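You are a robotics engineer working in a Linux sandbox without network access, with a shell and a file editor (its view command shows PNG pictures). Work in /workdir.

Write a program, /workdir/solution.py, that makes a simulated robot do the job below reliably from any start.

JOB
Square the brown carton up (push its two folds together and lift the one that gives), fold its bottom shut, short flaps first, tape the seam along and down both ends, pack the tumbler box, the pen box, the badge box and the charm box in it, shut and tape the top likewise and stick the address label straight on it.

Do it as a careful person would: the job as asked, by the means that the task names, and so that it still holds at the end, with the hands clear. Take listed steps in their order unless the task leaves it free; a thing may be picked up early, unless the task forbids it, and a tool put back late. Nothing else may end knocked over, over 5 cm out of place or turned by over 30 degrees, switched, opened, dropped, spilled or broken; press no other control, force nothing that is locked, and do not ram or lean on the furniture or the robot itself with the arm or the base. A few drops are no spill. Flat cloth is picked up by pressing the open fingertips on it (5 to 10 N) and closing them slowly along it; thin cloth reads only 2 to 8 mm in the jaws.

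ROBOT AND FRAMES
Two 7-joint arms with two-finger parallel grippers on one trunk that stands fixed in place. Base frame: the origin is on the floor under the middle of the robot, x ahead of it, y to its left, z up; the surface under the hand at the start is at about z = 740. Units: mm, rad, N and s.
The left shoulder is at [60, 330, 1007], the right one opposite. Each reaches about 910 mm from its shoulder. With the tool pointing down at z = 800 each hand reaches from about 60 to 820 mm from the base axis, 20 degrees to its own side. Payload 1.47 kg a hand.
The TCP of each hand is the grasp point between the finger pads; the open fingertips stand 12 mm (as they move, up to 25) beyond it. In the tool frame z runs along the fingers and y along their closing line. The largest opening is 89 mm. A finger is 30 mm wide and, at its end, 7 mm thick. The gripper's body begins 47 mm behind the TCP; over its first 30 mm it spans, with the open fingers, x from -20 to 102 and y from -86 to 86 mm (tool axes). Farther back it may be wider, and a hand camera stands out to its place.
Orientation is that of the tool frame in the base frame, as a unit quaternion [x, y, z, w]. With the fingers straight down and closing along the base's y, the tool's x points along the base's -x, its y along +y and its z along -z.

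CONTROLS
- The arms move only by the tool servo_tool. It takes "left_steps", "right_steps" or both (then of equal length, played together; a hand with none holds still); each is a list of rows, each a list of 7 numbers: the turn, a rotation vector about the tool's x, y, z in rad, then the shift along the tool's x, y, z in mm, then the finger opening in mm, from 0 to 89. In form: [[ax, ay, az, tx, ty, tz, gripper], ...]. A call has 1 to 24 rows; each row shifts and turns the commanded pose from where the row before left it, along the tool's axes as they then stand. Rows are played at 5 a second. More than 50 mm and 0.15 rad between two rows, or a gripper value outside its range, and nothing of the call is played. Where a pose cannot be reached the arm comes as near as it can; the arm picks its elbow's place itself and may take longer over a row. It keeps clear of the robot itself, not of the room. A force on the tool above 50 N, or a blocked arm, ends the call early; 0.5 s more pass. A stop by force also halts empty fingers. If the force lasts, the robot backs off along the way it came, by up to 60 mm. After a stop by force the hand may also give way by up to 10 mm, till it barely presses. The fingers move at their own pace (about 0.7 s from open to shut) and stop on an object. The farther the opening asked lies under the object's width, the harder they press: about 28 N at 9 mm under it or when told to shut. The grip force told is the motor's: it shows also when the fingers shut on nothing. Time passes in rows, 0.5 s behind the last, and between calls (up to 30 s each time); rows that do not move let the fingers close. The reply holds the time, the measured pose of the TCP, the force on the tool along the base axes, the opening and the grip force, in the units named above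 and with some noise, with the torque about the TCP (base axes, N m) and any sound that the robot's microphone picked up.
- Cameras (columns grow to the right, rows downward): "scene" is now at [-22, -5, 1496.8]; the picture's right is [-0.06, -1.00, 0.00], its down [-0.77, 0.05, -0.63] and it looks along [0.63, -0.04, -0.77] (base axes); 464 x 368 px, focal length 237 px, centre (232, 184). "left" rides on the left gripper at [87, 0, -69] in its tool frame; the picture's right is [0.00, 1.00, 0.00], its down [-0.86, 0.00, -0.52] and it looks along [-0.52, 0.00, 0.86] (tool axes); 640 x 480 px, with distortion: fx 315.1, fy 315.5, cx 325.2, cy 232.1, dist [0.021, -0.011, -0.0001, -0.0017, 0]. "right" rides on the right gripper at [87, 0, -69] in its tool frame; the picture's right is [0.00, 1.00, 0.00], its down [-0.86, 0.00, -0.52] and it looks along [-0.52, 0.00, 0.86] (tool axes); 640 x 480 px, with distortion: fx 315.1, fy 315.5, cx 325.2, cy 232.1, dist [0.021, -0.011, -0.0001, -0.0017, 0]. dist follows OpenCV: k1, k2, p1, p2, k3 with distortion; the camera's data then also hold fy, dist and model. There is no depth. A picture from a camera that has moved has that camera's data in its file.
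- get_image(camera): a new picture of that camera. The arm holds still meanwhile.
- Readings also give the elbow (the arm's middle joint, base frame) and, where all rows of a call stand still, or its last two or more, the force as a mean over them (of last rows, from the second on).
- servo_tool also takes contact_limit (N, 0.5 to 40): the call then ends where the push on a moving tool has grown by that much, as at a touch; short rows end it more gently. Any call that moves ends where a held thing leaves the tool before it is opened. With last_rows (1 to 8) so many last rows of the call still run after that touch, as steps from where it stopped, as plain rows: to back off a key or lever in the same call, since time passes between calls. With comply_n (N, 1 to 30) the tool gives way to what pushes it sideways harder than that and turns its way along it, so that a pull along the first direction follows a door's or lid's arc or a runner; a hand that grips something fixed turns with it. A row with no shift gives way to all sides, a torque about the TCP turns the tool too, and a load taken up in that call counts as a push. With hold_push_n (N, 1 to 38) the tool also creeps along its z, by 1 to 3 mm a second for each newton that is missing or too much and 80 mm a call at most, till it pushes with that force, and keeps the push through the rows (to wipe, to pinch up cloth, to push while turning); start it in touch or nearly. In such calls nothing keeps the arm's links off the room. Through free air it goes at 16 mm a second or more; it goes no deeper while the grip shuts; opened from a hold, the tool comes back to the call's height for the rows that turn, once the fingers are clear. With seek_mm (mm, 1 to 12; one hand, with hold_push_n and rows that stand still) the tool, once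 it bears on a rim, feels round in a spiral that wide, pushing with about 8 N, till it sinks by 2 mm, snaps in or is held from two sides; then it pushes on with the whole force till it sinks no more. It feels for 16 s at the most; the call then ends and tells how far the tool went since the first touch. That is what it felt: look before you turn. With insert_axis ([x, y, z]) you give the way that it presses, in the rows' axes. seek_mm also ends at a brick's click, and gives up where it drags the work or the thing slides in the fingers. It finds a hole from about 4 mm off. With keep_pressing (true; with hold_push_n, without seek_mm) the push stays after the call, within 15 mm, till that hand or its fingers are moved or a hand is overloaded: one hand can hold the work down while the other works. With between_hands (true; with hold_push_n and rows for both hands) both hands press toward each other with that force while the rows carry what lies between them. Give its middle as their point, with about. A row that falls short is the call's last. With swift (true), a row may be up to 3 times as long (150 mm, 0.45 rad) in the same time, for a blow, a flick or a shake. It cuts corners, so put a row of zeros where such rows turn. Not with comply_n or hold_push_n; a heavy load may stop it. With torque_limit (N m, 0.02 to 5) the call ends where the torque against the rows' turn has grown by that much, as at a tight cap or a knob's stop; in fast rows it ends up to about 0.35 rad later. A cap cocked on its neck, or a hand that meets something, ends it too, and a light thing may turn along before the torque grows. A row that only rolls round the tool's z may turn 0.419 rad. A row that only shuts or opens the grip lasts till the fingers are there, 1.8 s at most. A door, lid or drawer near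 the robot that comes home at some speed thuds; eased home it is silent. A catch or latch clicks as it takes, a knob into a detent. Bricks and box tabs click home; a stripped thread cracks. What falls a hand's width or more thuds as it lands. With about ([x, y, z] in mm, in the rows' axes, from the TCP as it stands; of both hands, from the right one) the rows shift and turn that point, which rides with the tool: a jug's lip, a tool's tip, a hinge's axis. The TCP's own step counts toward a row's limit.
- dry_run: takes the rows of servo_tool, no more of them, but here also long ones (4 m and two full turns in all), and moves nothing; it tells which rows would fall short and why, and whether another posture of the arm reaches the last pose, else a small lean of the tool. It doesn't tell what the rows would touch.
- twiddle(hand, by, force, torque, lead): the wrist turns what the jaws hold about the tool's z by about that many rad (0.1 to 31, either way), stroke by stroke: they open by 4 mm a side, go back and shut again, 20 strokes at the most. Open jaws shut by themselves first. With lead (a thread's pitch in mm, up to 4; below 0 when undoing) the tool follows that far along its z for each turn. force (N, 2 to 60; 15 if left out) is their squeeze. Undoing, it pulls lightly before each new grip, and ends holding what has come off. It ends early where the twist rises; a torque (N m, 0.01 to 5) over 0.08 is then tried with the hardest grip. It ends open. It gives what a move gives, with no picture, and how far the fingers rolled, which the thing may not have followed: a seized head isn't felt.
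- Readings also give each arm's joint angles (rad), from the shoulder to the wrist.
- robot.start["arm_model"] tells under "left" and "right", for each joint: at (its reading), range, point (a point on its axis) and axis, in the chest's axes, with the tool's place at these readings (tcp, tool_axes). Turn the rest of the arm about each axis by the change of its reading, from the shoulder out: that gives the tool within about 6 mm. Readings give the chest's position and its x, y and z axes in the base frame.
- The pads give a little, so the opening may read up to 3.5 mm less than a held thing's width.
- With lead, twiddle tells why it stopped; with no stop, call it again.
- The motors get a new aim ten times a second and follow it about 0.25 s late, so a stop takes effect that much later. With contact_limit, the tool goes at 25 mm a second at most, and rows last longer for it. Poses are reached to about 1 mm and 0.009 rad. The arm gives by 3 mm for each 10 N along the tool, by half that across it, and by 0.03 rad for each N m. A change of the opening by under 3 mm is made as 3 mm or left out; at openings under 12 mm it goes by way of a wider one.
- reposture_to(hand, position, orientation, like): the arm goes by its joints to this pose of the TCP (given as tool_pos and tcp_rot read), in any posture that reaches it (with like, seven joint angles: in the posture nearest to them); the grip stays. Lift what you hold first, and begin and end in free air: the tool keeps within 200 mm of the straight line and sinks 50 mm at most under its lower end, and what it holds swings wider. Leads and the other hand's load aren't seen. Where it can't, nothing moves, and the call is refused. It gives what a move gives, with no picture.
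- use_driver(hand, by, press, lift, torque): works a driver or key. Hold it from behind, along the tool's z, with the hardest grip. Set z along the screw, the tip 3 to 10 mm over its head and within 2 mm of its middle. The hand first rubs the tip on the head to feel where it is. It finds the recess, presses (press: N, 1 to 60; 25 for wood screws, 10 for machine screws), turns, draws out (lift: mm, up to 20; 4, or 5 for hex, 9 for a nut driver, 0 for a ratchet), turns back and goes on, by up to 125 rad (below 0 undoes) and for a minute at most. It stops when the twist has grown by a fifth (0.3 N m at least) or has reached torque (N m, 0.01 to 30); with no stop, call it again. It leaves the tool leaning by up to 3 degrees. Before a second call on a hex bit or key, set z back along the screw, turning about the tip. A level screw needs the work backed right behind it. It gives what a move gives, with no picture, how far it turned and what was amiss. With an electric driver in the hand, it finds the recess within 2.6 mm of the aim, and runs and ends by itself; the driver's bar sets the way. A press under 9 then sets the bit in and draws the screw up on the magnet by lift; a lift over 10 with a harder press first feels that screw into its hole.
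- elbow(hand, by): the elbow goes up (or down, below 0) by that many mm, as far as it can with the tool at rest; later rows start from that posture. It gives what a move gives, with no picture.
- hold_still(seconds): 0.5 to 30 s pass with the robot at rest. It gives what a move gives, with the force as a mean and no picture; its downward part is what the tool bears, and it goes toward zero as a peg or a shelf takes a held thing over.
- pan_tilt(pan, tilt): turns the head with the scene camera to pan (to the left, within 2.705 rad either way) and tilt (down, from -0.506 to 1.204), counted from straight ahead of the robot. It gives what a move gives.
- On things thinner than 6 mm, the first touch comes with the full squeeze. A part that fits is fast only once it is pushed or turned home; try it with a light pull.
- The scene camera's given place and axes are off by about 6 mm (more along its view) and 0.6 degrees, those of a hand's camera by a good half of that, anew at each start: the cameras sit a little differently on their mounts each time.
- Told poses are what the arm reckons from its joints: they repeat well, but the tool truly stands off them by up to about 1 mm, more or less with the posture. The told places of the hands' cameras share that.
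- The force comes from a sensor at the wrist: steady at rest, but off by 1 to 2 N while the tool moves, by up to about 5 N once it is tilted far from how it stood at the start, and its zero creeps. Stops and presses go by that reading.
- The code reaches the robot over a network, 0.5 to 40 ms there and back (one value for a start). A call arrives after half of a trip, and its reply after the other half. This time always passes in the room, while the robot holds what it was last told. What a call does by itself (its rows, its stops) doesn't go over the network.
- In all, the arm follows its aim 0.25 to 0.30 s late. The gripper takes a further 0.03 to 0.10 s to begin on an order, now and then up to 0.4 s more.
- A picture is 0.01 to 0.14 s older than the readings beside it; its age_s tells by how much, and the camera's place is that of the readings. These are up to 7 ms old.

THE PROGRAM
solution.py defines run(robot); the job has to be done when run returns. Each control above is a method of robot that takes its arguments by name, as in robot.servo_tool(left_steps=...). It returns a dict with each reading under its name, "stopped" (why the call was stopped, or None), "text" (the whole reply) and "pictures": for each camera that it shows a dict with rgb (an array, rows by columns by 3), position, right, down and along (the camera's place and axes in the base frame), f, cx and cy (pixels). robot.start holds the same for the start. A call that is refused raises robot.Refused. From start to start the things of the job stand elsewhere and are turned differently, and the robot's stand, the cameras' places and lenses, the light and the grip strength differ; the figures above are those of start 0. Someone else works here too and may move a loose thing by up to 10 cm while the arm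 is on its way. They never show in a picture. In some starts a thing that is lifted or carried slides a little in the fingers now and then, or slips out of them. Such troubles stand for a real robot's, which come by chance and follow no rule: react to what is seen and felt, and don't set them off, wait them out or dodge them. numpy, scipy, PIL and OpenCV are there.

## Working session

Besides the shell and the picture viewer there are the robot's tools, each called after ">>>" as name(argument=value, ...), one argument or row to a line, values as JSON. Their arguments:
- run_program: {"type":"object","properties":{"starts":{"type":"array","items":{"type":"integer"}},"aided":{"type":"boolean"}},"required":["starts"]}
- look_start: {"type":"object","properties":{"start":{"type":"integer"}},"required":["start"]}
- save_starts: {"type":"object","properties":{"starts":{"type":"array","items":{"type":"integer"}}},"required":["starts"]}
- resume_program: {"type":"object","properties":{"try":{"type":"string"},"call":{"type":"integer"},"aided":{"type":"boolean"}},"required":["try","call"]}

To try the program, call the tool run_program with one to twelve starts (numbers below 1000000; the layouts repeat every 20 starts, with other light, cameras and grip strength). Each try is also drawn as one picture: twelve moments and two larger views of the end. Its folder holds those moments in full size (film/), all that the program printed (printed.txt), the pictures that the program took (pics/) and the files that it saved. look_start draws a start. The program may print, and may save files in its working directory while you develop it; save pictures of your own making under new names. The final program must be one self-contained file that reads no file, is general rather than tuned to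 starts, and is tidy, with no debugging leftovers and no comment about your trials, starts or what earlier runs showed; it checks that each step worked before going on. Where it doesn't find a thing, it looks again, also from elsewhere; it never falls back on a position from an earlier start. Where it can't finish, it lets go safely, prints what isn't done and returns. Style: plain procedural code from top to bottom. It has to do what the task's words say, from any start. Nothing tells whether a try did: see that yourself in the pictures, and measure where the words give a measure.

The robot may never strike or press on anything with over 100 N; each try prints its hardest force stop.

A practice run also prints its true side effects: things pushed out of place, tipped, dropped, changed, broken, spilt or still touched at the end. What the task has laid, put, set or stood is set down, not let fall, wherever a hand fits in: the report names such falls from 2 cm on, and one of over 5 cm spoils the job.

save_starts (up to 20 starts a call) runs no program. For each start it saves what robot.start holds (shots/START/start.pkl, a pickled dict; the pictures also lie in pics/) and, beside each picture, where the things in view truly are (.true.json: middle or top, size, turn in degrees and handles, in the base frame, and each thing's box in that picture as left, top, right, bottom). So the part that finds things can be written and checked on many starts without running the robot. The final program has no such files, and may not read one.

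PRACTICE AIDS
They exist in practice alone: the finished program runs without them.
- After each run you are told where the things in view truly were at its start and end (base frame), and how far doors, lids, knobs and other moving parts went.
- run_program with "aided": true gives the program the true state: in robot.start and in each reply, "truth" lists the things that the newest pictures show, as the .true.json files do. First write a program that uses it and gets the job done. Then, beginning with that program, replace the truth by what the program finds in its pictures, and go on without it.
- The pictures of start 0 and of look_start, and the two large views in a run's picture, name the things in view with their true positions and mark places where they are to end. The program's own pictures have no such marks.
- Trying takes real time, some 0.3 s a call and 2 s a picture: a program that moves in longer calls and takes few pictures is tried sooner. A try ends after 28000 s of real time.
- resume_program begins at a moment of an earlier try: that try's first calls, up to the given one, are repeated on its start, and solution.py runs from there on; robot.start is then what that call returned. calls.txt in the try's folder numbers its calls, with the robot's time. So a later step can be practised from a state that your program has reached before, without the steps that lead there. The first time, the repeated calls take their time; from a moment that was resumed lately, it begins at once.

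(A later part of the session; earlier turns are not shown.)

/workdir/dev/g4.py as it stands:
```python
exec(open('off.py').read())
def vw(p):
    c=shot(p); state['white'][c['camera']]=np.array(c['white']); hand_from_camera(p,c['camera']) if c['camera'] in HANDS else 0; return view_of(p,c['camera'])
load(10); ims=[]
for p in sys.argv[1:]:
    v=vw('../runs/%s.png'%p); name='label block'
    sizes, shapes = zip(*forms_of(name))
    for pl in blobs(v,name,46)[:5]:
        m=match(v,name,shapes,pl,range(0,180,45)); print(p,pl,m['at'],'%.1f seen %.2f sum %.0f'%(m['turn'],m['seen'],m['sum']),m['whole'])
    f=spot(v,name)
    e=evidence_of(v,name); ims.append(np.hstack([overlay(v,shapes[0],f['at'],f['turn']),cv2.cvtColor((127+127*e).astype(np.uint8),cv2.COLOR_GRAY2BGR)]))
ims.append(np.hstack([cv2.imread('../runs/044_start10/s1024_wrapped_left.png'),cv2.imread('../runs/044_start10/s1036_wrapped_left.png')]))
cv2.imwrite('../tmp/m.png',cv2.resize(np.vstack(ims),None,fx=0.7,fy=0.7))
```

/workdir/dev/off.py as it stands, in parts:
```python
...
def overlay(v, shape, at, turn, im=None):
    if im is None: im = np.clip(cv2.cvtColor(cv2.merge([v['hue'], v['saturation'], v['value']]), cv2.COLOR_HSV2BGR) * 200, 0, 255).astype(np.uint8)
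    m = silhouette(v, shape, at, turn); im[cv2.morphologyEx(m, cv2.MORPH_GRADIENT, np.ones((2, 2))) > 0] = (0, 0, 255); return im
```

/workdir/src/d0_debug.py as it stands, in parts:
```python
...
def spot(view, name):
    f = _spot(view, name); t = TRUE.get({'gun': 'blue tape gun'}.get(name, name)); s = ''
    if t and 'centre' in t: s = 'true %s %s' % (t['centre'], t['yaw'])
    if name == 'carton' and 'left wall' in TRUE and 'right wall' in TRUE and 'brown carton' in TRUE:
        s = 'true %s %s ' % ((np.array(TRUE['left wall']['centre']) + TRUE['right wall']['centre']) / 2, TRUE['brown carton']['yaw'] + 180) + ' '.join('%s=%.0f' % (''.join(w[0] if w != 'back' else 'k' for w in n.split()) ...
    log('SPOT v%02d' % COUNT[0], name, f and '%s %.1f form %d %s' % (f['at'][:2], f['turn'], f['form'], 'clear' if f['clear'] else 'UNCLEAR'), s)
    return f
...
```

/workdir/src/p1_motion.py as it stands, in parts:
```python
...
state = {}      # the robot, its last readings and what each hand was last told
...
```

>>> run_program(
  starts=[26,33,35,36,37,38,39,27],
  aided=true,
)

```text
start 26: the program ran to its end; ended at 202 s after 89 calls; force stops 0; side effects: none; picture: runs/045_start26/film.png
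truly, at the start (base frame, mm): brown carton middle [601.0, -47.0, 742.0], turned -101.0 degrees; tumbler box middle [744.0, 351.0, 768.0], turned 173.0 degrees; brown carton inside top [558.0, -39.0, 828.0], turned -101.0 degrees; pen box middle [644.0, 120.0, 752.0], turned -2.0 degrees; badge box middle [557.0, 224.0, 755.0], turned 156.0 degrees; charm box middle [797.0, 14.0, 752.0], turned -64.0 degrees; address label middle [732.0, 224.0, 830.0], turned -92.0 degrees; brown carton back bottom flap middle [477.0, -196.0, 752.0], turned to 0.0 degrees (shut 90.0, open 0.0); label block middle [732.0, 224.0, 785.0], turned -92.0 degrees; brown carton front bottom flap middle [509.0, -29.0, 742.0], turned to 0.0 degrees (shut 90.0, open 0.0); brown carton left bottom flap middle [520.0, 4.0, 749.0], turned to 0.0 degrees (shut 90.0, open 0.0); brown carton back wall middle [570.0, -214.0, 752.0], turned to 178.0 degrees (shut 90.0, open 0.0); brown carton left wall middle [608.0, -13.0, 749.0], turned to 2.0 degrees (shut 90.0, open 0.0)
truly, at the end (base frame, mm): brown carton middle [439.0, -273.0, 876.0], turned -61.0 degrees; tumbler box middle [744.0, 351.0, 768.0], turned 173.0 degrees; brown carton inside top [514.0, -230.0, 921.0], turned -61.0 degrees; pen box middle [440.0, 147.0, 752.0], turned -90.0 degrees; badge box middle [557.0, 224.0, 755.0], turned 156.0 degrees; charm box middle [797.0, 14.0, 752.0], turned -64.0 degrees; address label middle [732.0, 224.0, 830.0], turned -92.0 degrees; brown carton left bottom flap middle [455.0, -124.0, 966.0], turned to 0.0 degrees (shut 90.0, open 0.0); brown carton back bottom flap middle [591.0, -188.0, 970.0], turned to 0.0 degrees (shut 90.0, open 0.0); brown carton front bottom flap middle [439.0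, -273.0, 970.0], turned to 0.4 degrees (shut 90.0, open 0.0); brown carton right bottom flap middle [574.0, -337.0, 966.0], turned to -0.0 degrees (shut 90.0, open 0.0); brown carton left wall middle [455.0, -124.0, 876.0], turned to 89.6 degrees (shut 90.0, open 0.0); brown carton back wall middle [591.0, -188.0, 876.0], turned to 90.4 degrees (shut 90.0, open 0.0); brown carton right wall middle [575.0, -337.0, 876.0], turned to 89.6 degrees (shut 90.0, open 0.0); brown carton left top flap middle [455.0, -124.0, 787.0], turned to 0.0 degrees (shut 90.0, open 0.0); brown carton back top flap middle [590.0, -189.0, 783.0], turned to 1.1 degrees (shut 90.0, open 0.0)
truly, parts that move: brown carton back bottom flap turns from 90 (shut) to 0 (open) degrees: 0 at the start, 0 to 0 on the way, 0 at the end; brown carton front bottom flap turns from 90 (shut) to 0 (open) degrees: 0 at the start, 0 to 0.4 on the way, 0.4 at the end; brown carton left bottom flap turns from 90 (shut) to 0 (open) degrees: 0 at the start, 0 to 0 on the way, 0 at the end; brown carton back wall turns from 90 (shut) to 0 (open) degrees: 178 at the start, 48.8 to 178 on the way, 90.4 at the end; brown carton left wall turns from 90 (shut) to 0 (open) degrees: 2 at the start, 2 to 131.2 on the way, 89.6 at the end; brown carton back top flap turns from 90 (shut) to 0 (open) degrees: 0 at the start, 0 to 1.1 on the way, 1.1 at the end; brown carton right wall turns from 90 (shut) to 0 (open) degrees: 2 at the start, 2 to 91.8 on the way, 89.6 at the end; brown carton right top flap turns from 90 (shut) to 0 (open) degrees: -0 at the start, -0 to -0 on the way, -0 at the end

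start 33: the program ran to its end; ended at 202 s after 99 calls; force stops 0; side effects: oc carton right is still touched; oc carton left is still touched; picture: runs/045_start33/film.png
truly, at the start (base frame, mm): brown carton middle [361.0, -217.0, 742.0], turned -73.0 degrees; tumbler box middle [532.0, 9.0, 768.0], turned -126.0 degrees; brown carton inside top [318.0, -230.0, 828.0], turned -73.0 degrees; pen box middle [588.0, -178.0, 752.0], turned -82.0 degrees; badge box middle [543.0, 208.0, 755.0], turned 110.0 degrees; charm box middle [317.0, 68.0, 752.0], turned -20.0 degrees; address label middle [670.0, 49.0, 830.0], turned -90.0 degrees; brown carton back wall middle [411.0, -379.0, 752.0], turned to 178.0 degrees (shut 90.0, open 0.0); brown carton back top flap middle [500.0, -352.0, 752.0], turned to 0.0 degrees (shut 90.0, open 0.0); label block middle [670.0, 49.0, 785.0], turned -90.0 degrees; brown carton back bottom flap middle [321.0, -407.0, 752.0], turned to 0.0 degrees (shut 90.0, open 0.0); brown carton front top flap middle [450.0, -189.0, 742.0], turned to 0.0 degrees (shut 90.0, open 0.0); brown carton left wall middle [350.0, -183.0, 749.0], turned to 2.0 degrees (shut 90.0, open 0.0); brown carton left top flap middle [436.0, -157.0, 749.0], turned to 0.0 degrees (shut 90.0, open 0.0); brown carton front bottom flap middle [271.0, -245.0, 742.0], turned to 0.0 degrees (shut 90.0, open 0.0); brown carton left bottom flap middle [264.0, -210.0, 749.0], turned to 0.0 degrees (shut 90.0, open 0.0)
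truly, at the end (base frame, mm): brown carton middle [398.0, -233.0, 899.0], turned -92.0 degrees; tumbler box middle [465.0, 61.0, 768.0], turned -180.0 degrees; pen box middle [312.0, 208.0, 752.0], turned -90.0 degrees; badge box middle [543.0, 208.0, 755.0], turned 110.0 degrees; charm box middle [317.0, 68.0, 752.0], turned -20.0 degrees; brown carton right wall middle [479.0, -352.0, 892.0], turned to 94.4 degrees (shut 90.0, open 0.0); brown carton left wall middle [489.0, -109.0, 889.0], turned to 94.4 degrees (shut 90.0, open 0.0); brown carton right bottom flap middle [487.0, -352.0, 982.0], turned to -0.0 degrees (shut 90.0, open 0.0); brown carton left bottom flap middle [497.0, -108.0, 979.0], turned to 0.0 degrees (shut 90.0, open 0.0); brown carton right top flap middle [470.0, -353.0, 802.0], turned to 0.0 degrees (shut 90.0, open 0.0); brown carton left top flap middle [481.0, -110.0, 800.0], turned to -0.0 degrees (shut 90.0, open 0.0); brown carton back wall middle [570.0, -228.0, 883.0], turned to 85.6 degrees (shut 90.0, open 0.0); brown carton front bottom flap middle [406.0, -233.0, 992.0], turned to 0.0 degrees (shut 90.0, open 0.0); brown carton back bottom flap middle [579.0, -227.0, 976.0], turned to 0.0 degrees (shut 90.0, open 0.0); brown carton front top flap middle [389.0, -234.0, 805.0], turned to -0.3 degrees (shut 90.0, open 0.0); label block middle [670.0, 49.0, 785.0], turned -90.0 degrees
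truly, parts that move: brown carton back wall turns from 90 (shut) to 0 (open) degrees: 178 at the start, 49 to 178 on the way, 85.6 at the end; brown carton back top flap turns from 90 (shut) to 0 (open) degrees: 0 at the start, 0 to 0.4 on the way, 0.4 at the end; brown carton back bottom flap turns from 90 (shut) to 0 (open) degrees: 0 at the start, 0 to 0 on the way, 0 at the end; brown carton front top flap turns from 90 (shut) to 0 (open) degrees: 0 at the start, -0.3 to 0.4 on the way, -0.3 at the end; brown carton left wall turns from 90 (shut) to 0 (open) degrees: 2 at the start, 2 to 131 on the way, 94.4 at the end; brown carton left top flap turns from 90 (shut) to 0 (open) degrees: 0 at the start, 0 to 0 on the way, -0 at the end; brown carton front bottom flap turns from 90 (shut) to 0 (open) degrees: 0 at the start, 0 to 0 on the way, 0 at the end; brown carton left bottom flap turns from 90 (shut) to 0 (open) degrees: 0 at the start, 0 to 0 on the way, 0 at the end
a move was stopped: stopped in row 2 (right hand): the held thing left the tool; the commanded pose is now the measured one

start 35: the program ran to its end; ended at 165 s after 72 calls; force stops 0; side effects: none; picture: runs/045_start35/film.png
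truly, at the start (base frame, mm): brown carton middle [440.0, -110.0, 742.0], turned -90.0 degrees; tumbler box middle [503.0, 305.0, 768.0], turned 122.0 degrees; brown carton inside top [395.0, -110.0, 828.0], turned -90.0 degrees; pen box middle [465.0, 72.0, 752.0], turned -1.0 degrees; badge box middle [363.0, 142.0, 755.0], turned 26.0 degrees; charm box middle [518.0, 150.0, 752.0], turned 2.0 degrees; address label middle [650.0, 125.0, 830.0], turned -90.0 degrees; brown carton back wall middle [440.0, -280.0, 752.0], turned to 178.0 degrees (shut 90.0, open 0.0); brown carton left wall middle [440.0, -75.0, 749.0], turned to 2.0 degrees (shut 90.0, open 0.0); brown carton front bottom flap middle [346.0, -110.0, 742.0], turned to 0.0 degrees (shut 90.0, open 0.0); brown carton left bottom flap middle [350.0, -75.0, 749.0], turned to 0.0 degrees (shut 90.0, open 0.0); brown carton back bottom flap middle [346.0, -280.0, 752.0], turned to 0.0 degrees (shut 90.0, open 0.0); brown carton front top flap middle [534.0, -110.0, 742.0], turned to 0.0 degrees (shut 90.0, open 0.0); brown carton left top flap middle [530.0, -75.0, 749.0], turned to 0.0 degrees (shut 90.0, open 0.0); brown carton back top flap middle [534.0, -280.0, 752.0], turned to 0.0 degrees (shut 90.0, open 0.0); label block middle [650.0, 125.0, 785.0], turned -90.0 degrees
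truly, at the end (base frame, mm): brown carton middle [424.0, -276.0, 876.0], turned -60.0 degrees; tumbler box middle [503.0, 305.0, 768.0], turned 122.0 degrees; brown carton inside top [499.0, -232.0, 921.0], turned -60.0 degrees; pen box middle [465.0, 72.0, 752.0], turned -1.0 degrees; badge box middle [363.0, 142.0, 755.0], turned 26.0 degrees; charm box middle [518.0, 150.0, 752.0], turned 2.0 degrees; address label middle [650.0, 125.0, 830.0], turned -90.0 degrees; brown carton back bottom flap middle [576.0, -193.0, 970.0], turned to 0.1 degrees (shut 90.0, open 0.0); brown carton left bottom flap middle [440.0, -129.0, 966.0], turned to -0.0 degrees (shut 90.0, open 0.0); brown carton front bottom flap middle [424.0, -276.0, 970.0], turned to 0.1 degrees (shut 90.0, open 0.0); brown carton right bottom flap middle [561.0, -340.0, 966.0], turned to 0.0 degrees (shut 90.0, open 0.0); brown carton left wall middle [440.0, -129.0, 876.0], turned to 88.6 degrees (shut 90.0, open 0.0); brown carton back wall middle [577.0, -193.0, 876.0], turned to 91.4 degrees (shut 90.0, open 0.0); brown carton right wall middle [561.0, -340.0, 876.0], turned to 88.6 degrees (shut 90.0, open 0.0); brown carton left top flap middle [440.0, -129.0, 787.0], turned to -0.0 degrees (shut 90.0, open 0.0); brown carton back top flap middle [576.0, -193.0, 783.0], turned to 1.0 degrees (shut 90.0, open 0.0)
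truly, parts that move: brown carton back wall turns from 90 (shut) to 0 (open) degrees: 178 at the start, 49.3 to 178 on the way, 91.4 at the end; brown carton left wall turns from 90 (shut) to 0 (open) degrees: 2 at the start, 2 to 130.7 on the way, 88.6 at the end; brown carton front bottom flap turns from 90 (shut) to 0 (open) degrees: 0 at the start, 0 to 0.1 on the way, 0.1 at the end; brown carton left bottom flap turns from 90 (shut) to 0 (open) degrees: 0 at the start, 0 to 0 on the way, -0 at the end; brown carton back bottom flap turns from 90 (shut) to 0 (open) degrees: 0 at the start, 0 to 0.1 on the way, 0.1 at the end; brown carton front top flap turns from 90 (shut) to 0 (open) degrees: 0 at the start, 0 to 0.6 on the way, 0 at the end; brown carton left top flap turns from 90 (shut) to 0 (open) degrees: 0 at the start, 0 to 0 on the way, -0 at the end; brown carton back top flap turns from 90 (shut) to 0 (open) degrees: 0 at the start, 0 to 1 on the way, 1 at the end

start 36: the program ran to its end; ended at 192 s after 87 calls; force stops 0; side effects: none; picture: runs/045_start36/film.png
truly, at the start (base frame, mm): brown carton middle [531.0, -226.0, 742.0], turned -91.0 degrees; tumbler box middle [559.0, 215.0, 768.0], turned 29.0 degrees; brown carton inside top [486.0, -225.0, 828.0], turned -91.0 degrees; pen box middle [436.0, 18.0, 752.0], turned -93.0 degrees; badge box middle [570.0, -39.0, 755.0], turned 84.0 degrees; charm box middle [715.0, -77.0, 752.0], turned 153.0 degrees; address label middle [703.0, 60.0, 830.0], turned -94.0 degrees; brown carton back bottom flap middle [433.0, -393.0, 752.0], turned to 0.0 degrees (shut 90.0, open 0.0); brown carton front bottom flap middle [437.0, -223.0, 742.0], turned to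 0.0 degrees (shut 90.0, open 0.0); brown carton left bottom flap middle [442.0, -188.0, 749.0], turned to 0.0 degrees (shut 90.0, open 0.0); brown carton back wall middle [527.0, -395.0, 752.0], turned to 178.0 degrees (shut 90.0, open 0.0); label block middle [703.0, 60.0, 785.0], turned -94.0 degrees; brown carton left wall middle [532.0, -190.0, 749.0], turned to 2.0 degrees (shut 90.0, open 0.0); brown carton back top flap middle [621.0, -398.0, 752.0], turned to 0.0 degrees (shut 90.0, open 0.0); brown carton front top flap middle [625.0, -228.0, 742.0], turned to 0.0 degrees (shut 90.0, open 0.0); brown carton left top flap middle [622.0, -193.0, 749.0], turned to 0.0 degrees (shut 90.0, open 0.0)
truly, at the end (base frame, mm): brown carton middle [427.0, -274.0, 876.0], turned -62.0 degrees; tumbler box middle [559.0, 215.0, 768.0], turned 29.0 degrees; brown carton inside top [504.0, -234.0, 921.0], turned -62.0 degrees; pen box middle [436.0, 18.0, 752.0], turned -93.0 degrees; badge box middle [538.0, 0.0, 755.0], turned 89.0 degrees; charm box middle [715.0, -77.0, 752.0], turned 153.0 degrees; address label middle [703.0, 60.0, 830.0], turned -94.0 degrees; brown carton back bottom flap middle [579.0, -190.0, 970.0], turned to 0.0 degrees (shut 90.0, open 0.0); brown carton left bottom flap middle [446.0, -124.0, 966.0], turned to 0.0 degrees (shut 90.0, open 0.0); brown carton front bottom flap middle [427.0, -274.0, 970.0], turned to 0.0 degrees (shut 90.0, open 0.0); brown carton right bottom flap middle [560.0, -340.0, 966.0], turned to -0.0 degrees (shut 90.0, open 0.0); brown carton left wall middle [446.0, -124.0, 876.0], turned to 91.2 degrees (shut 90.0, open 0.0); brown carton back wall middle [579.0, -190.0, 876.0], turned to 88.8 degrees (shut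 90.0, open 0.0); brown carton right wall middle [560.0, -340.0, 876.0], turned to 91.2 degrees (shut 90.0, open 0.0); brown carton left top flap middle [446.0, -124.0, 787.0], turned to -0.0 degrees (shut 90.0, open 0.0); brown carton back top flap middle [578.0, -190.0, 783.0], turned to 1.3 degrees (shut 90.0, open 0.0)
truly, parts that move: brown carton back bottom flap turns from 90 (shut) to 0 (open) degrees: 0 at the start, 0 to 0 on the way, 0 at the end; brown carton front bottom flap turns from 90 (shut) to 0 (open) degrees: 0 at the start, 0 to 0 on the way, 0 at the end; brown carton left bottom flap turns from 90 (shut) to 0 (open) degrees: 0 at the start, 0 to 0 on the way, 0 at the end; brown carton back wall turns from 90 (shut) to 0 (open) degrees: 178 at the start, 48.5 to 178 on the way, 88.8 at the end; brown carton left wall turns from 90 (shut) to 0 (open) degrees: 2 at the start, 2 to 131.5 on the way, 91.2 at the end; brown carton back top flap turns from 90 (shut) to 0 (open) degrees: 0 at the start, 0 to 1.3 on the way, 1.3 at the end; brown carton front top flap turns from 90 (shut) to 0 (open) degrees: 0 at the start, 0 to 0.5 on the way, 0.3 at the end; brown carton left top flap turns from 90 (shut) to 0 (open) degrees: 0 at the start, 0 to 0 on the way, -0 at the end

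start 37: the program ran to its end; ended at 132 s after 63 calls; force stops 0; side effects: none; picture: runs/045_start37/film.png
truly, at the start (base frame, mm): brown carton middle [417.0, -217.0, 742.0], turned -69.0 degrees; tumbler box middle [385.0, 177.0, 768.0], turned 120.0 degrees; brown carton inside top [376.0, -233.0, 828.0], turned -69.0 degrees; pen box middle [550.0, 62.0, 752.0], turned -54.0 degrees; badge box middle [659.0, -174.0, 755.0], turned -19.0 degrees; charm box middle [745.0, 165.0, 752.0], turned -92.0 degrees; address label middle [700.0, 25.0, 830.0], turned -90.0 degrees; brown carton back wall middle [478.0, -375.0, 752.0], turned to 178.0 degrees (shut 90.0, open 0.0); brown carton left wall middle [405.0, -184.0, 749.0], turned to 2.0 degrees (shut 90.0, open 0.0); brown carton front bottom flap middle [330.0, -250.0, 742.0], turned to 0.0 degrees (shut 90.0, open 0.0); brown carton front top flap middle [505.0, -183.0, 742.0], turned to 0.0 degrees (shut 90.0, open 0.0); brown carton left bottom flap middle [321.0, -216.0, 749.0], turned to 0.0 degrees (shut 90.0, open 0.0); brown carton left top flap middle [489.0, -152.0, 749.0], turned to 0.0 degrees (shut 90.0, open 0.0); brown carton back bottom flap middle [391.0, -409.0, 752.0], turned to 0.0 degrees (shut 90.0, open 0.0); brown carton back top flap middle [566.0, -341.0, 752.0], turned to 0.0 degrees (shut 90.0, open 0.0)
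truly, at the end (base frame, mm): brown carton middle [417.0, -217.0, 742.0], turned -69.0 degrees; tumbler box middle [385.0, 177.0, 768.0], turned 120.0 degrees; brown carton inside top [376.0, -233.0, 828.0], turned -69.0 degrees; pen box middle [550.0, 62.0, 752.0], turned -54.0 degrees; badge box middle [659.0, -174.0, 755.0], turned -19.0 degrees; charm box middle [745.0, 165.0, 752.0], turned -92.0 degrees; address label middle [700.0, 25.0, 830.0], turned -90.0 degrees; label block middle [700.0, 25.0, 785.0], turned -90.0 degrees; brown carton back bottom flap middle [391.0, -409.0, 752.0], turned to 0.0 degrees (shut 90.0, open 0.0); blue tape gun middle [524.0, -665.0, 769.0], turned -13.0 degrees; brown carton back wall middle [478.0, -375.0, 752.0], turned to 178.0 degrees (shut 90.0, open 0.0); brown carton left top flap middle [489.0, -152.0, 749.0], turned to 0.0 degrees (shut 90.0, open 0.0); brown carton right top flap middle [575.0, -376.0, 745.0], turned to -0.0 degrees (shut 90.0, open 0.0); brown carton back top flap middle [566.0, -341.0, 752.0], turned to 0.0 degrees (shut 90.0, open 0.0); brown carton front bottom flap middle [330.0, -250.0, 742.0], turned to 0.0 degrees (shut 90.0, open 0.0); brown carton front top flap middle [505.0, -183.0, 742.0], turned to 0.0 degrees (shut 90.0, open 0.0)
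truly, parts that move: brown carton back wall turns from 90 (shut) to 0 (open) degrees: 178 at the start, 178 to 178 on the way, 178 at the end; brown carton left wall turns from 90 (shut) to 0 (open) degrees: 2 at the start, 2 to 2 on the way, 2 at the end; brown carton front bottom flap turns from 90 (shut) to 0 (open) degrees: 0 at the start, 0 to 0 on the way, 0 at the end; brown carton front top flap turns from 90 (shut) to 0 (open) degrees: 0 at the start, 0 to 0 on the way, 0 at the end; brown carton left bottom flap turns from 90 (shut) to 0 (open) degrees: 0 at the start, 0 to 0 on the way, 0 at the end; brown carton left top flap turns from 90 (shut) to 0 (open) degrees: 0 at the start, 0 to 0 on the way, 0 at the end; brown carton back bottom flap turns from 90 (shut) to 0 (open) degrees: 0 at the start, 0 to 0 on the way, 0 at the end; brown carton back top flap turns from 90 (shut) to 0 (open) degrees: 0 at the start, 0 to 0 on the way, 0 at the end
the label block was not found

start 38: the program ran to its end; ended at 226 s after 104 calls; force stops 0; side effects: none; picture: runs/045_start38/film.png
truly, at the start (base frame, mm): brown carton middle [601.0, -108.0, 742.0], turned -68.0 degrees; tumbler box middle [532.0, 254.0, 768.0], turned 177.0 degrees; brown carton inside top [560.0, -125.0, 828.0], turned -68.0 degrees; pen box middle [529.0, 57.0, 752.0], turned 1.0 degrees; badge box middle [779.0, 246.0, 755.0], turned -36.0 degrees; charm box middle [590.0, 148.0, 752.0], turned -179.0 degrees; address label middle [856.0, 118.0, 830.0], turned -93.0 degrees; brown carton left bottom flap middle [505.0, -109.0, 749.0], turned to 0.0 degrees (shut 90.0, open 0.0); brown carton front bottom flap middle [514.0, -143.0, 742.0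], turned to 0.0 degrees (shut 90.0, open 0.0); brown carton left wall middle [588.0, -75.0, 749.0], turned to 2.0 degrees (shut 90.0, open 0.0); brown carton back bottom flap middle [577.0, -301.0, 752.0], turned to 0.0 degrees (shut 90.0, open 0.0); brown carton left top flap middle [672.0, -42.0, 749.0], turned to 0.0 degrees (shut 90.0, open 0.0)
truly, at the end (base frame, mm): brown carton middle [449.0, -234.0, 876.0], turned -61.0 degrees; tumbler box middle [532.0, 254.0, 768.0], turned 177.0 degrees; brown carton inside top [525.0, -192.0, 921.0], turned -61.0 degrees; pen box middle [452.0, 121.0, 752.0], turned 90.0 degrees; badge box middle [779.0, 246.0, 755.0], turned -36.0 degrees; charm box middle [590.0, 148.0, 752.0], turned -179.0 degrees; address label middle [856.0, 118.0, 830.0], turned -93.0 degrees; brown carton left bottom flap middle [466.0, -85.0, 966.0], turned to 0.0 degrees (shut 90.0, open 0.0); brown carton back bottom flap middle [601.0, -149.0, 970.0], turned to 0.4 degrees (shut 90.0, open 0.0); brown carton front bottom flap middle [449.0, -234.0, 970.0], turned to 0.0 degrees (shut 90.0, open 0.0); brown carton right bottom flap middle [584.0, -298.0, 966.0], turned to -0.1 degrees (shut 90.0, open 0.0); brown carton left wall middle [466.0, -85.0, 876.0], turned to 89.9 degrees (shut 90.0, open 0.0); brown carton back wall middle [601.0, -149.0, 876.0], turned to 90.1 degrees (shut 90.0, open 0.0); brown carton right wall middle [585.0, -298.0, 876.0], turned to 89.9 degrees (shut 90.0, open 0.0); brown carton left top flap middle [466.0, -85.0, 787.0], turned to 0.2 degrees (shut 90.0, open 0.0); brown carton back top flap middle [600.0, -150.0, 783.0], turned to 1.3 degrees (shut 90.0, open 0.0)
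truly, parts that move: brown carton left bottom flap turns from 90 (shut) to 0 (open) degrees: 0 at the start, 0 to 0 on the way, 0 at the end; brown carton front bottom flap turns from 90 (shut) to 0 (open) degrees: 0 at the start, 0 to 0 on the way, 0 at the end; brown carton left wall turns from 90 (shut) to 0 (open) degrees: 2 at the start, 2 to 130.6 on the way, 89.9 at the end; brown carton back bottom flap turns from 90 (shut) to 0 (open) degrees: 0 at the start, 0 to 0.5 on the way, 0.4 at the end; brown carton left top flap turns from 90 (shut) to 0 (open) degrees: 0 at the start, 0 to 0.4 on the way, 0.2 at the end; brown carton back wall turns from 90 (shut) to 0 (open) degrees: 178 at the start, 49.4 to 178 on the way, 90.1 at the end; brown carton back top flap turns from 90 (shut) to 0 (open) degrees: 0 at the start, 0 to 1.3 on the way, 1.3 at the end; brown carton right bottom flap turns from 90 (shut) to 0 (open) degrees: -0 at the start, -0.1 to -0 on the way, -0.1 at the end

start 39: the program ran to its end; ended at 171 s after 74 calls; force stops 0; side effects: none; picture: runs/045_start39/film.png
truly, at the start (base frame, mm): brown carton middle [555.0, -161.0, 742.0], turned -84.0 degrees; tumbler box middle [757.0, 235.0, 768.0], turned 64.0 degrees; brown carton inside top [510.0, -165.0, 828.0], turned -84.0 degrees; pen box middle [598.0, 71.0, 752.0], turned 101.0 degrees; badge box middle [464.0, 167.0, 755.0], turned -157.0 degrees; charm box middle [549.0, 285.0, 752.0], turned -144.0 degrees; address label middle [706.0, 63.0, 830.0], turned -107.0 degrees; brown carton left bottom flap middle [461.0, -135.0, 749.0], turned to 0.0 degrees (shut 90.0, open 0.0); brown carton front bottom flap middle [461.0, -171.0, 742.0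], turned to 0.0 degrees (shut 90.0, open 0.0); brown carton left wall middle [551.0, -126.0, 749.0], turned to 2.0 degrees (shut 90.0, open 0.0); brown carton back bottom flap middle [480.0, -340.0, 752.0], turned to 0.0 degrees (shut 90.0, open 0.0); brown carton left top flap middle [640.0, -116.0, 749.0], turned to 0.0 degrees (shut 90.0, open 0.0); brown carton back wall middle [573.0, -330.0, 752.0], turned to 178.0 degrees (shut 90.0, open 0.0); brown carton front top flap middle [648.0, -151.0, 742.0], turned to 0.0 degrees (shut 90.0, open 0.0); brown carton back top flap middle [666.0, -319.0, 752.0], turned to 0.0 degrees (shut 90.0, open 0.0); label block middle [706.0, 63.0, 785.0], turned -107.0 degrees
truly, at the end (base frame, mm): brown carton middle [438.0, -273.0, 876.0], turned -62.0 degrees; tumbler box middle [757.0, 235.0, 768.0], turned 64.0 degrees; brown carton inside top [514.0, -232.0, 921.0], turned -62.0 degrees; pen box middle [598.0, 71.0, 752.0], turned 101.0 degrees; badge box middle [464.0, 167.0, 755.0], turned -157.0 degrees; charm box middle [549.0, 285.0, 752.0], turned -144.0 degrees; address label middle [706.0, 63.0, 830.0], turned -107.0 degrees; brown carton left bottom flap middle [456.0, -124.0, 966.0], turned to 0.0 degrees (shut 90.0, open 0.0); brown carton back bottom flap middle [590.0, -189.0, 970.0], turned to 0.0 degrees (shut 90.0, open 0.0); brown carton front bottom flap middle [438.0, -273.0, 970.0], turned to 0.0 degrees (shut 90.0, open 0.0); brown carton right bottom flap middle [571.0, -339.0, 966.0], turned to -0.0 degrees (shut 90.0, open 0.0); brown carton left wall middle [456.0, -124.0, 876.0], turned to 90.6 degrees (shut 90.0, open 0.0); brown carton back wall middle [590.0, -189.0, 876.0], turned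 to 89.4 degrees (shut 90.0, open 0.0); brown carton right wall middle [571.0, -339.0, 876.0], turned to 90.6 degrees (shut 90.0, open 0.0); brown carton left top flap middle [456.0, -124.0, 787.0], turned to -0.0 degrees (shut 90.0, open 0.0); brown carton back top flap middle [589.0, -190.0, 783.0], turned to 1.3 degrees (shut 90.0, open 0.0)
truly, parts that move: brown carton left bottom flap turns from 90 (shut) to 0 (open) degrees: 0 at the start, 0 to 0 on the way, 0 at the end; brown carton front bottom flap turns from 90 (shut) to 0 (open) degrees: 0 at the start, 0 to 0 on the way, 0 at the end; brown carton left wall turns from 90 (shut) to 0 (open) degrees: 2 at the start, 2 to 131.6 on the way, 90.6 at the end; brown carton back bottom flap turns from 90 (shut) to 0 (open) degrees: 0 at the start, 0 to 0 on the way, 0 at the end; brown carton left top flap turns from 90 (shut) to 0 (open) degrees: 0 at the start, 0 to 0 on the way, -0 at the end; brown carton back wall turns from 90 (shut) to 0 (open) degrees: 178 at the start, 48.4 to 178 on the way, 89.4 at the end; brown carton front top flap turns from 90 (shut) to 0 (open) degrees: 0 at the start, -0.3 to 0.7 on the way, -0.3 at the end; brown carton back top flap turns from 90 (shut) to 0 (open) degrees: 0 at the start, 0 to 1.3 on the way, 1.3 at the end

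start 27: the program ran to its end; ended at 162 s after 73 calls; force stops 0; side effects: none; picture: runs/045_start27/film.png
truly, at the start (base frame, mm): brown carton middle [540.0, -160.0, 742.0], turned -90.0 degrees; tumbler box middle [571.0, 279.0, 768.0], turned -54.0 degrees; brown carton inside top [495.0, -160.0, 828.0], turned -90.0 degrees; pen box middle [565.0, 22.0, 752.0], turned -1.0 degrees; badge box middle [488.0, 102.0, 755.0], turned -109.0 degrees; charm box middle [739.0, -48.0, 752.0], turned -139.0 degrees; address label middle [750.0, 75.0, 830.0], turned -90.0 degrees; brown carton left bottom flap middle [450.0, -125.0, 749.0], turned to 0.0 degrees (shut 90.0, open 0.0); brown carton front bottom flap middle [446.0, -160.0, 742.0], turned to 0.0 degrees (shut 90.0, open 0.0); brown carton back bottom flap middle [446.0, -330.0, 752.0], turned to 0.0 degrees (shut 90.0, open 0.0); brown carton left wall middle [540.0, -125.0, 749.0], turned to 2.0 degrees (shut 90.0, open 0.0); brown carton back wall middle [540.0, -330.0, 752.0], turned to 178.0 degrees (shut 90.0, open 0.0); brown carton left top flap middle [630.0, -125.0, 749.0], turned to 0.0 degrees (shut 90.0, open 0.0); brown carton front top flap middle [634.0, -160.0, 742.0], turned to 0.0 degrees (shut 90.0, open 0.0); label block middle [750.0, 75.0, 785.0], turned -90.0 degrees; brown carton back top flap middle [634.0, -330.0, 752.0], turned to 0.0 degrees (shut 90.0, open 0.0)
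truly, at the end (base frame, mm): brown carton middle [428.0, -274.0, 876.0], turned -60.0 degrees; tumbler box middle [571.0, 279.0, 768.0], turned -54.0 degrees; brown carton inside top [503.0, -231.0, 921.0], turned -60.0 degrees; pen box middle [565.0, 22.0, 752.0], turned -1.0 degrees; badge box middle [488.0, 102.0, 755.0], turned -109.0 degrees; charm box middle [739.0, -48.0, 752.0], turned -139.0 degrees; address label middle [750.0, 75.0, 830.0], turned -90.0 degrees; brown carton left bottom flap middle [444.0, -126.0, 966.0], turned to 0.0 degrees (shut 90.0, open 0.0); brown carton back bottom flap middle [580.0, -190.0, 970.0], turned to 0.0 degrees (shut 90.0, open 0.0); brown carton front bottom flap middle [428.0, -274.0, 970.0], turned to 0.0 degrees (shut 90.0, open 0.0); brown carton right bottom flap middle [564.0, -338.0, 966.0], turned to -0.0 degrees (shut 90.0, open 0.0); brown carton left wall middle [444.0, -126.0, 876.0], turned to 89.3 degrees (shut 90.0, open 0.0); brown carton back wall middle [580.0, -190.0, 876.0], turned to 90.7 degrees (shut 90.0, open 0.0); brown carton right wall middle [564.0, -338.0, 876.0], turned to 89.3 degrees (shut 90.0, open 0.0); brown carton left top flap middle [444.0, -126.0, 787.0], turned to -0.0 degrees (shut 90.0, open 0.0); brown carton back top flap middle [579.0, -190.0, 783.0], turned to 1.3 degrees (shut 90.0, open 0.0)
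truly, parts that move: brown carton left bottom flap turns from 90 (shut) to 0 (open) degrees: 0 at the start, 0 to 0 on the way, 0 at the end; brown carton front bottom flap turns from 90 (shut) to 0 (open) degrees: 0 at the start, 0 to 0 on the way, 0 at the end; brown carton back bottom flap turns from 90 (shut) to 0 (open) degrees: 0 at the start, 0 to 0 on the way, 0 at the end; brown carton left wall turns from 90 (shut) to 0 (open) degrees: 2 at the start, 2 to 130.9 on the way, 89.3 at the end; brown carton back wall turns from 90 (shut) to 0 (open) degrees: 178 at the start, 49.1 to 178 on the way, 90.7 at the end; brown carton left top flap turns from 90 (shut) to 0 (open) degrees: 0 at the start, 0 to 0 on the way, -0 at the end; brown carton front top flap turns from 90 (shut) to 0 (open) degrees: 0 at the start, 0 to 0.4 on the way, 0.2 at the end; brown carton back top flap turns from 90 (shut) to 0 (open) degrees: 0 at the start, 0 to 1.3 on the way, 1.3 at the end
```

```bash
cd /workdir/runs; for d in 045_*; do echo -n "$d "; ls -l --time-style=+%H:%M:%S $d/v01.png $d/*.pkl $d/log.txt | sort -k6 | awk '{n=split($7,a,"/"); printf "%s %s | ", $6,substr(a[n],1,10)}'; echo; done; grep -H "CANNOT\|RAISED\|fell short\|seize False" 045_*/log.txt | cut -c1-330; echo; grep -A22 "== stand_carton" 045_start33/log.txt | cut -c1-190; grep "SPOT.*label" 045_start37/log.txt | cut -c1-120 | head -20
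```

```text
045_start26 00:10:43 v01.png | 00:12:33 at0031_sur | 00:12:44 at0034_cho | 00:20:35 at0137_squ | 00:24:41 log.txt | 00:24:44 at0202_sta | 
045_start27 00:10:41 v01.png | 00:12:53 at0035_sur | 00:13:02 at0037_cho | 00:18:22 at0097_squ | 00:22:22 log.txt | 00:22:26 at0162_sta | 
045_start33 00:11:46 v01.png | 00:13:26 at0033_sur | 00:13:34 at0035_cho | 00:22:43 at0163_squ | 00:25:29 log.txt | 
045_start35 00:10:40 v01.png | 00:12:32 at0031_sur | 00:12:43 at0034_cho | 00:18:20 at0098_squ | 00:22:36 log.txt | 00:22:40 at0165_sta | 
045_start36 00:11:43 v01.png | 00:13:22 at0031_sur | 00:13:30 at0034_cho | 00:20:26 at0126_squ | 00:24:35 log.txt | 00:24:38 at0192_sta | 
045_start37 00:11:53 v01.png | 00:19:48 log.txt | 
045_start38 00:10:43 v01.png | 00:12:47 at0034_sur | 00:12:55 at0037_cho | 00:22:07 at0159_squ | 00:26:30 log.txt | 00:26:35 at0226_sta | 
045_start39 00:11:46 v01.png | 00:13:36 at0034_sur | 00:13:45 at0036_cho | 00:19:04 at0102_squ | 00:23:19 log.txt | 00:23:22 at0171_sta | 
045_start33/log.txt:27 change_posture<change_posture l [565  86 977] F[ 0.   0.  -0.1] w88.8  STOP the left arm fell short
045_start33/log.txt:148 change_posture<change_posture l [ 333 -143 1000] F[-0.1 -0.2  0. ] w0.0  STOP the left arm fell short
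045_start33/log.txt:202 RAISED turn_carton RuntimeError('a move was stopped: stopped in row 2 (right hand): the held thing left the tool; the commanded pose is now the measured one') 
045_start33/log.txt:202 RAISED stand_carton RuntimeError('a move was stopped: stopped in row 2 (right hand): the held thing left the tool; the commanded pose is now the measured one') 
045_start37/log.txt:132 RAISED survey RuntimeError('the label block was not found') 
045_start39/log.txt:28 change_posture<change_posture l [582 112 976] F[0.5 1.1 0.3] w88.7  STOP the left arm fell short

163 == stand_carton
163 == turn_carton
170 change_posture<change_posture l [ 364 -236  881] F[-0.2  0.   0.1] w44.4  
170 POSTURE left [ 1.4  0.6 -2.5  2.3 -2.4 -1.2  0.7] [ 0.5  0.9  0.8  2.2  0.3 -1.1 -1.4] 
174 travel<bring_both r [ 464 -572  885] F[ 0.2 -0.1 -0.4] w45.2  
175 turn_carton<persist l [ 367 -245  866] F[ 0.2  0.2 -0.1] w44.4 r [ 461 -564  870] F[-0.1 -0.8 -0.9] w45.2  
177 turn_carton<persist l [ 372 -262  866] F[-6.2 19.   3.9] w46.8 r [ 454 -551  871] F[  5.6 -18.4  -0.7] w46.4  
187 turn_carton<persist l [519 -80 900] F[ 0.5 15.8 -0.7] w45.6 r [ 522 -380  903] F[  0.1 -16.2  -0.8] w46.4  
190 turn_carton<persist l [519 -79 878] F[ 0.4  0.6 -0.1] w45.2 r [ 522 -380  881] F[ 0.2 -0.6 -0.5] w54.4  STOP stopped in row 12 (left hand): the force on the tool changed by as much as wa
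192 release_carton<turn_carton l [519 -66 879] F[ 0.1 -0.1  0. ] w45.2 r [ 522 -394  881] F[ 0.   0.  -0.7] w45.2  
193 release_carton<turn_carton l [519 -43 879] F[ 0.4 -0.2  0.1] w45.2 r [ 522 -416  881] F[ 0.2  0.2 -0.7] w45.2  
193 == turn_carton
195 travel<bring_both l [474 -55 907] F[-0.2  0.1  0.3] w45.2  
197 travel<bring_both r [ 485 -405  906] F[ 0.  -0.2 -0.5] w45.2  
198 turn_carton<persist l [475 -65 892] F[ 0.1  0.  -0.1] w45.2 r [ 485 -395  891] F[-0.1  0.  -0.6] w45.2  
201 turn_carton<persist l [480 -82 891] F[ 1.1 14.8  0.4] w44.4 r [ 487 -382  891] F[ -0.4 -15.1  -0.7] w45.6  
202 turn_carton<persist l [481 -80 908] F[ 0.2  3.5 -0.8] w44.0 r [ 486 -382  908] F[-0.1 -3.8 -1.1] w44.4  STOP stopped in row 2 (right hand): the held thing left the tool; the commanded po
202 RAISED turn_carton RuntimeError('a move was stopped: stopped in row 2 (right hand): the held thing left the tool; the commanded pose is now the measured one') 
202 RAISED stand_carton RuntimeError('a move was stopped: stopped in row 2 (right hand): the held thing left the tool; the commanded pose is now the measured one') 
202 Traceback (most recent call last):
  File "solution.py", line 1813, in run
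    survey(); choose_work_place(); square_up(); stand_carton()
                                                ~~~~~~~~~~~~^^
10 SPOT v01 label block [697.4  35.8] 3.7 form 0 UNCLEAR 
23 SPOT v04 label block None true [700.0, 25.0, 785.0] -90.0
23 SPOT v05 label block [698.4  35.3] 2.0 form 0 UNCLEAR true [700.0, 25.0, 785.0] -90.0
26 SPOT v06 label block None true [700.0, 25.0, 785.0] -90.0
28 SPOT v07 label block [701.1  20.5] 1.2 form 0 UNCLEAR true [700.0, 25.0, 785.0] -90.0
31 SPOT v08 label block None true [700.0, 25.0, 785.0] -90.0
34 SPOT v09 label block [722.3  39.4] 89.0 form 0 UNCLEAR true [700.0, 25.0, 785.0] -90.0
38 SPOT v10 label block None true [700.0, 25.0, 785.0] -90.0
44 SPOT v11 label block [700.9  25.9] 177.2 form 0 UNCLEAR true [700.0, 25.0, 785.0] -90.0
53 SPOT v12 label block [700.4  21.3] -0.5 form 0 UNCLEAR true [700.0, 25.0, 785.0] -90.0
60 SPOT v13 label block [700.8  21.5] 179.6 form 0 UNCLEAR true [700.0, 25.0, 785.0] -90.0
65 SPOT v14 label block [695.1  27.8] 173.2 form 0 UNCLEAR true [700.0, 25.0, 785.0] -90.0
68 SPOT v15 label block [464.5 136.2] 90.6 form 0 UNCLEAR true [700.0, 25.0, 785.0] -90.0
73 SPOT v16 label block [701.9  21.7] 180.2 form 0 UNCLEAR true [700.0, 25.0, 785.0] -90.0
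84 SPOT v17 label block None true [700.0, 25.0, 785.0] -90.0
90 SPOT v18 label block [ 769.3 -260.2] 80.2 form 0 UNCLEAR true [700.0, 25.0, 785.0] -90.0
98 SPOT v19 label block [699.8  21.1] 181.3 form 0 UNCLEAR true [700.0, 25.0, 785.0] -90.0
106 SPOT v20 label block [702.2  21.5] 179.6 form 0 UNCLEAR true [700.0, 25.0, 785.0] -90.0
110 SPOT v21 label block [698.7  30.6] 179.6 form 0 UNCLEAR true [700.0, 25.0, 785.0] -90.0
115 SPOT v22 label block [ 704.7 -328.1] 53.1 form 0 UNCLEAR true [700.0, 25.0, 785.0] -90.0ls: cannot access '045_start37/*.pkl': No such file or directory
```

```bash
cd /workdir/dev; sed -i 's/^load(10)/load(int(sys.argv[1]))/; s/sys.argv\[1:\]:/sys.argv[2:]:/; /s1024/d; s/\[:5\]/[:6]/' g4.py; python3 - <<'E'
s=open('g4.py').read()
s=s.replace("overlay(v,shapes[0],f['at'],f['turn'])","overlay(v,shapes[0],f['at'] if f else np.array([700,25,740.]),f['turn'] if f else 0)").replace("print(p,pl","m['seen']>0.1 and print(p,pl").replace("    f=spot(v,name)","    f=spot(v,name); print(p,'white',state['white'])")
open('g4.py','w').write(s)
E
python3 g4.py 17 045_start37/v04 045_start37/v07 045_start37/v12 045_start37/v16 | cut -c1-200
```

```text
045_start37/v04 white {'scene': array([196., 193., 184.]), 'right': array([233., 231., 227.]), 'left': array([149., 153., 140.])}
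045_start37/v07 [695.2  67.  740. ] [699.5  21.3 740. ] -0.0 seen 0.46 sum 1520 True
045_start37/v07 [675.4  51.9 740. ] [701.1  20.5 740. ] 1.2 seen 0.47 sum 1527 True
045_start37/v07 white {'scene': array([196., 193., 184.]), 'right': array([233., 231., 227.]), 'left': array([149., 153., 140.])}
045_start37/v12 [797.8 298.3 740. ] [938.  360.5 740. ] 90.2 seen 0.17 sum 429 False
045_start37/v12 [860.  326.8 740. ] [956.3 380.3 740. ] 0.2 seen 0.25 sum 402 False
045_start37/v12 [682.6  71.  740. ] [700.3  21.5 740. ] -0.5 seen 0.26 sum 475 True
045_start37/v12 [741.3  63.3 740. ] [700.4  21.3 740. ] -0.5 seen 0.26 sum 473 True
045_start37/v12 white {'scene': array([196., 193., 184.]), 'right': array([233., 231., 227.]), 'left': array([149., 153., 140.])}
045_start37/v16 [649.2  56.1 740. ] [701.9  21.7 740. ] 180.2 seen 0.98 sum 1957 False
045_start37/v16 white {'scene': array([196., 193., 184.]), 'right': array([233., 231., 227.]), 'left': array([149., 153., 140.])}
```

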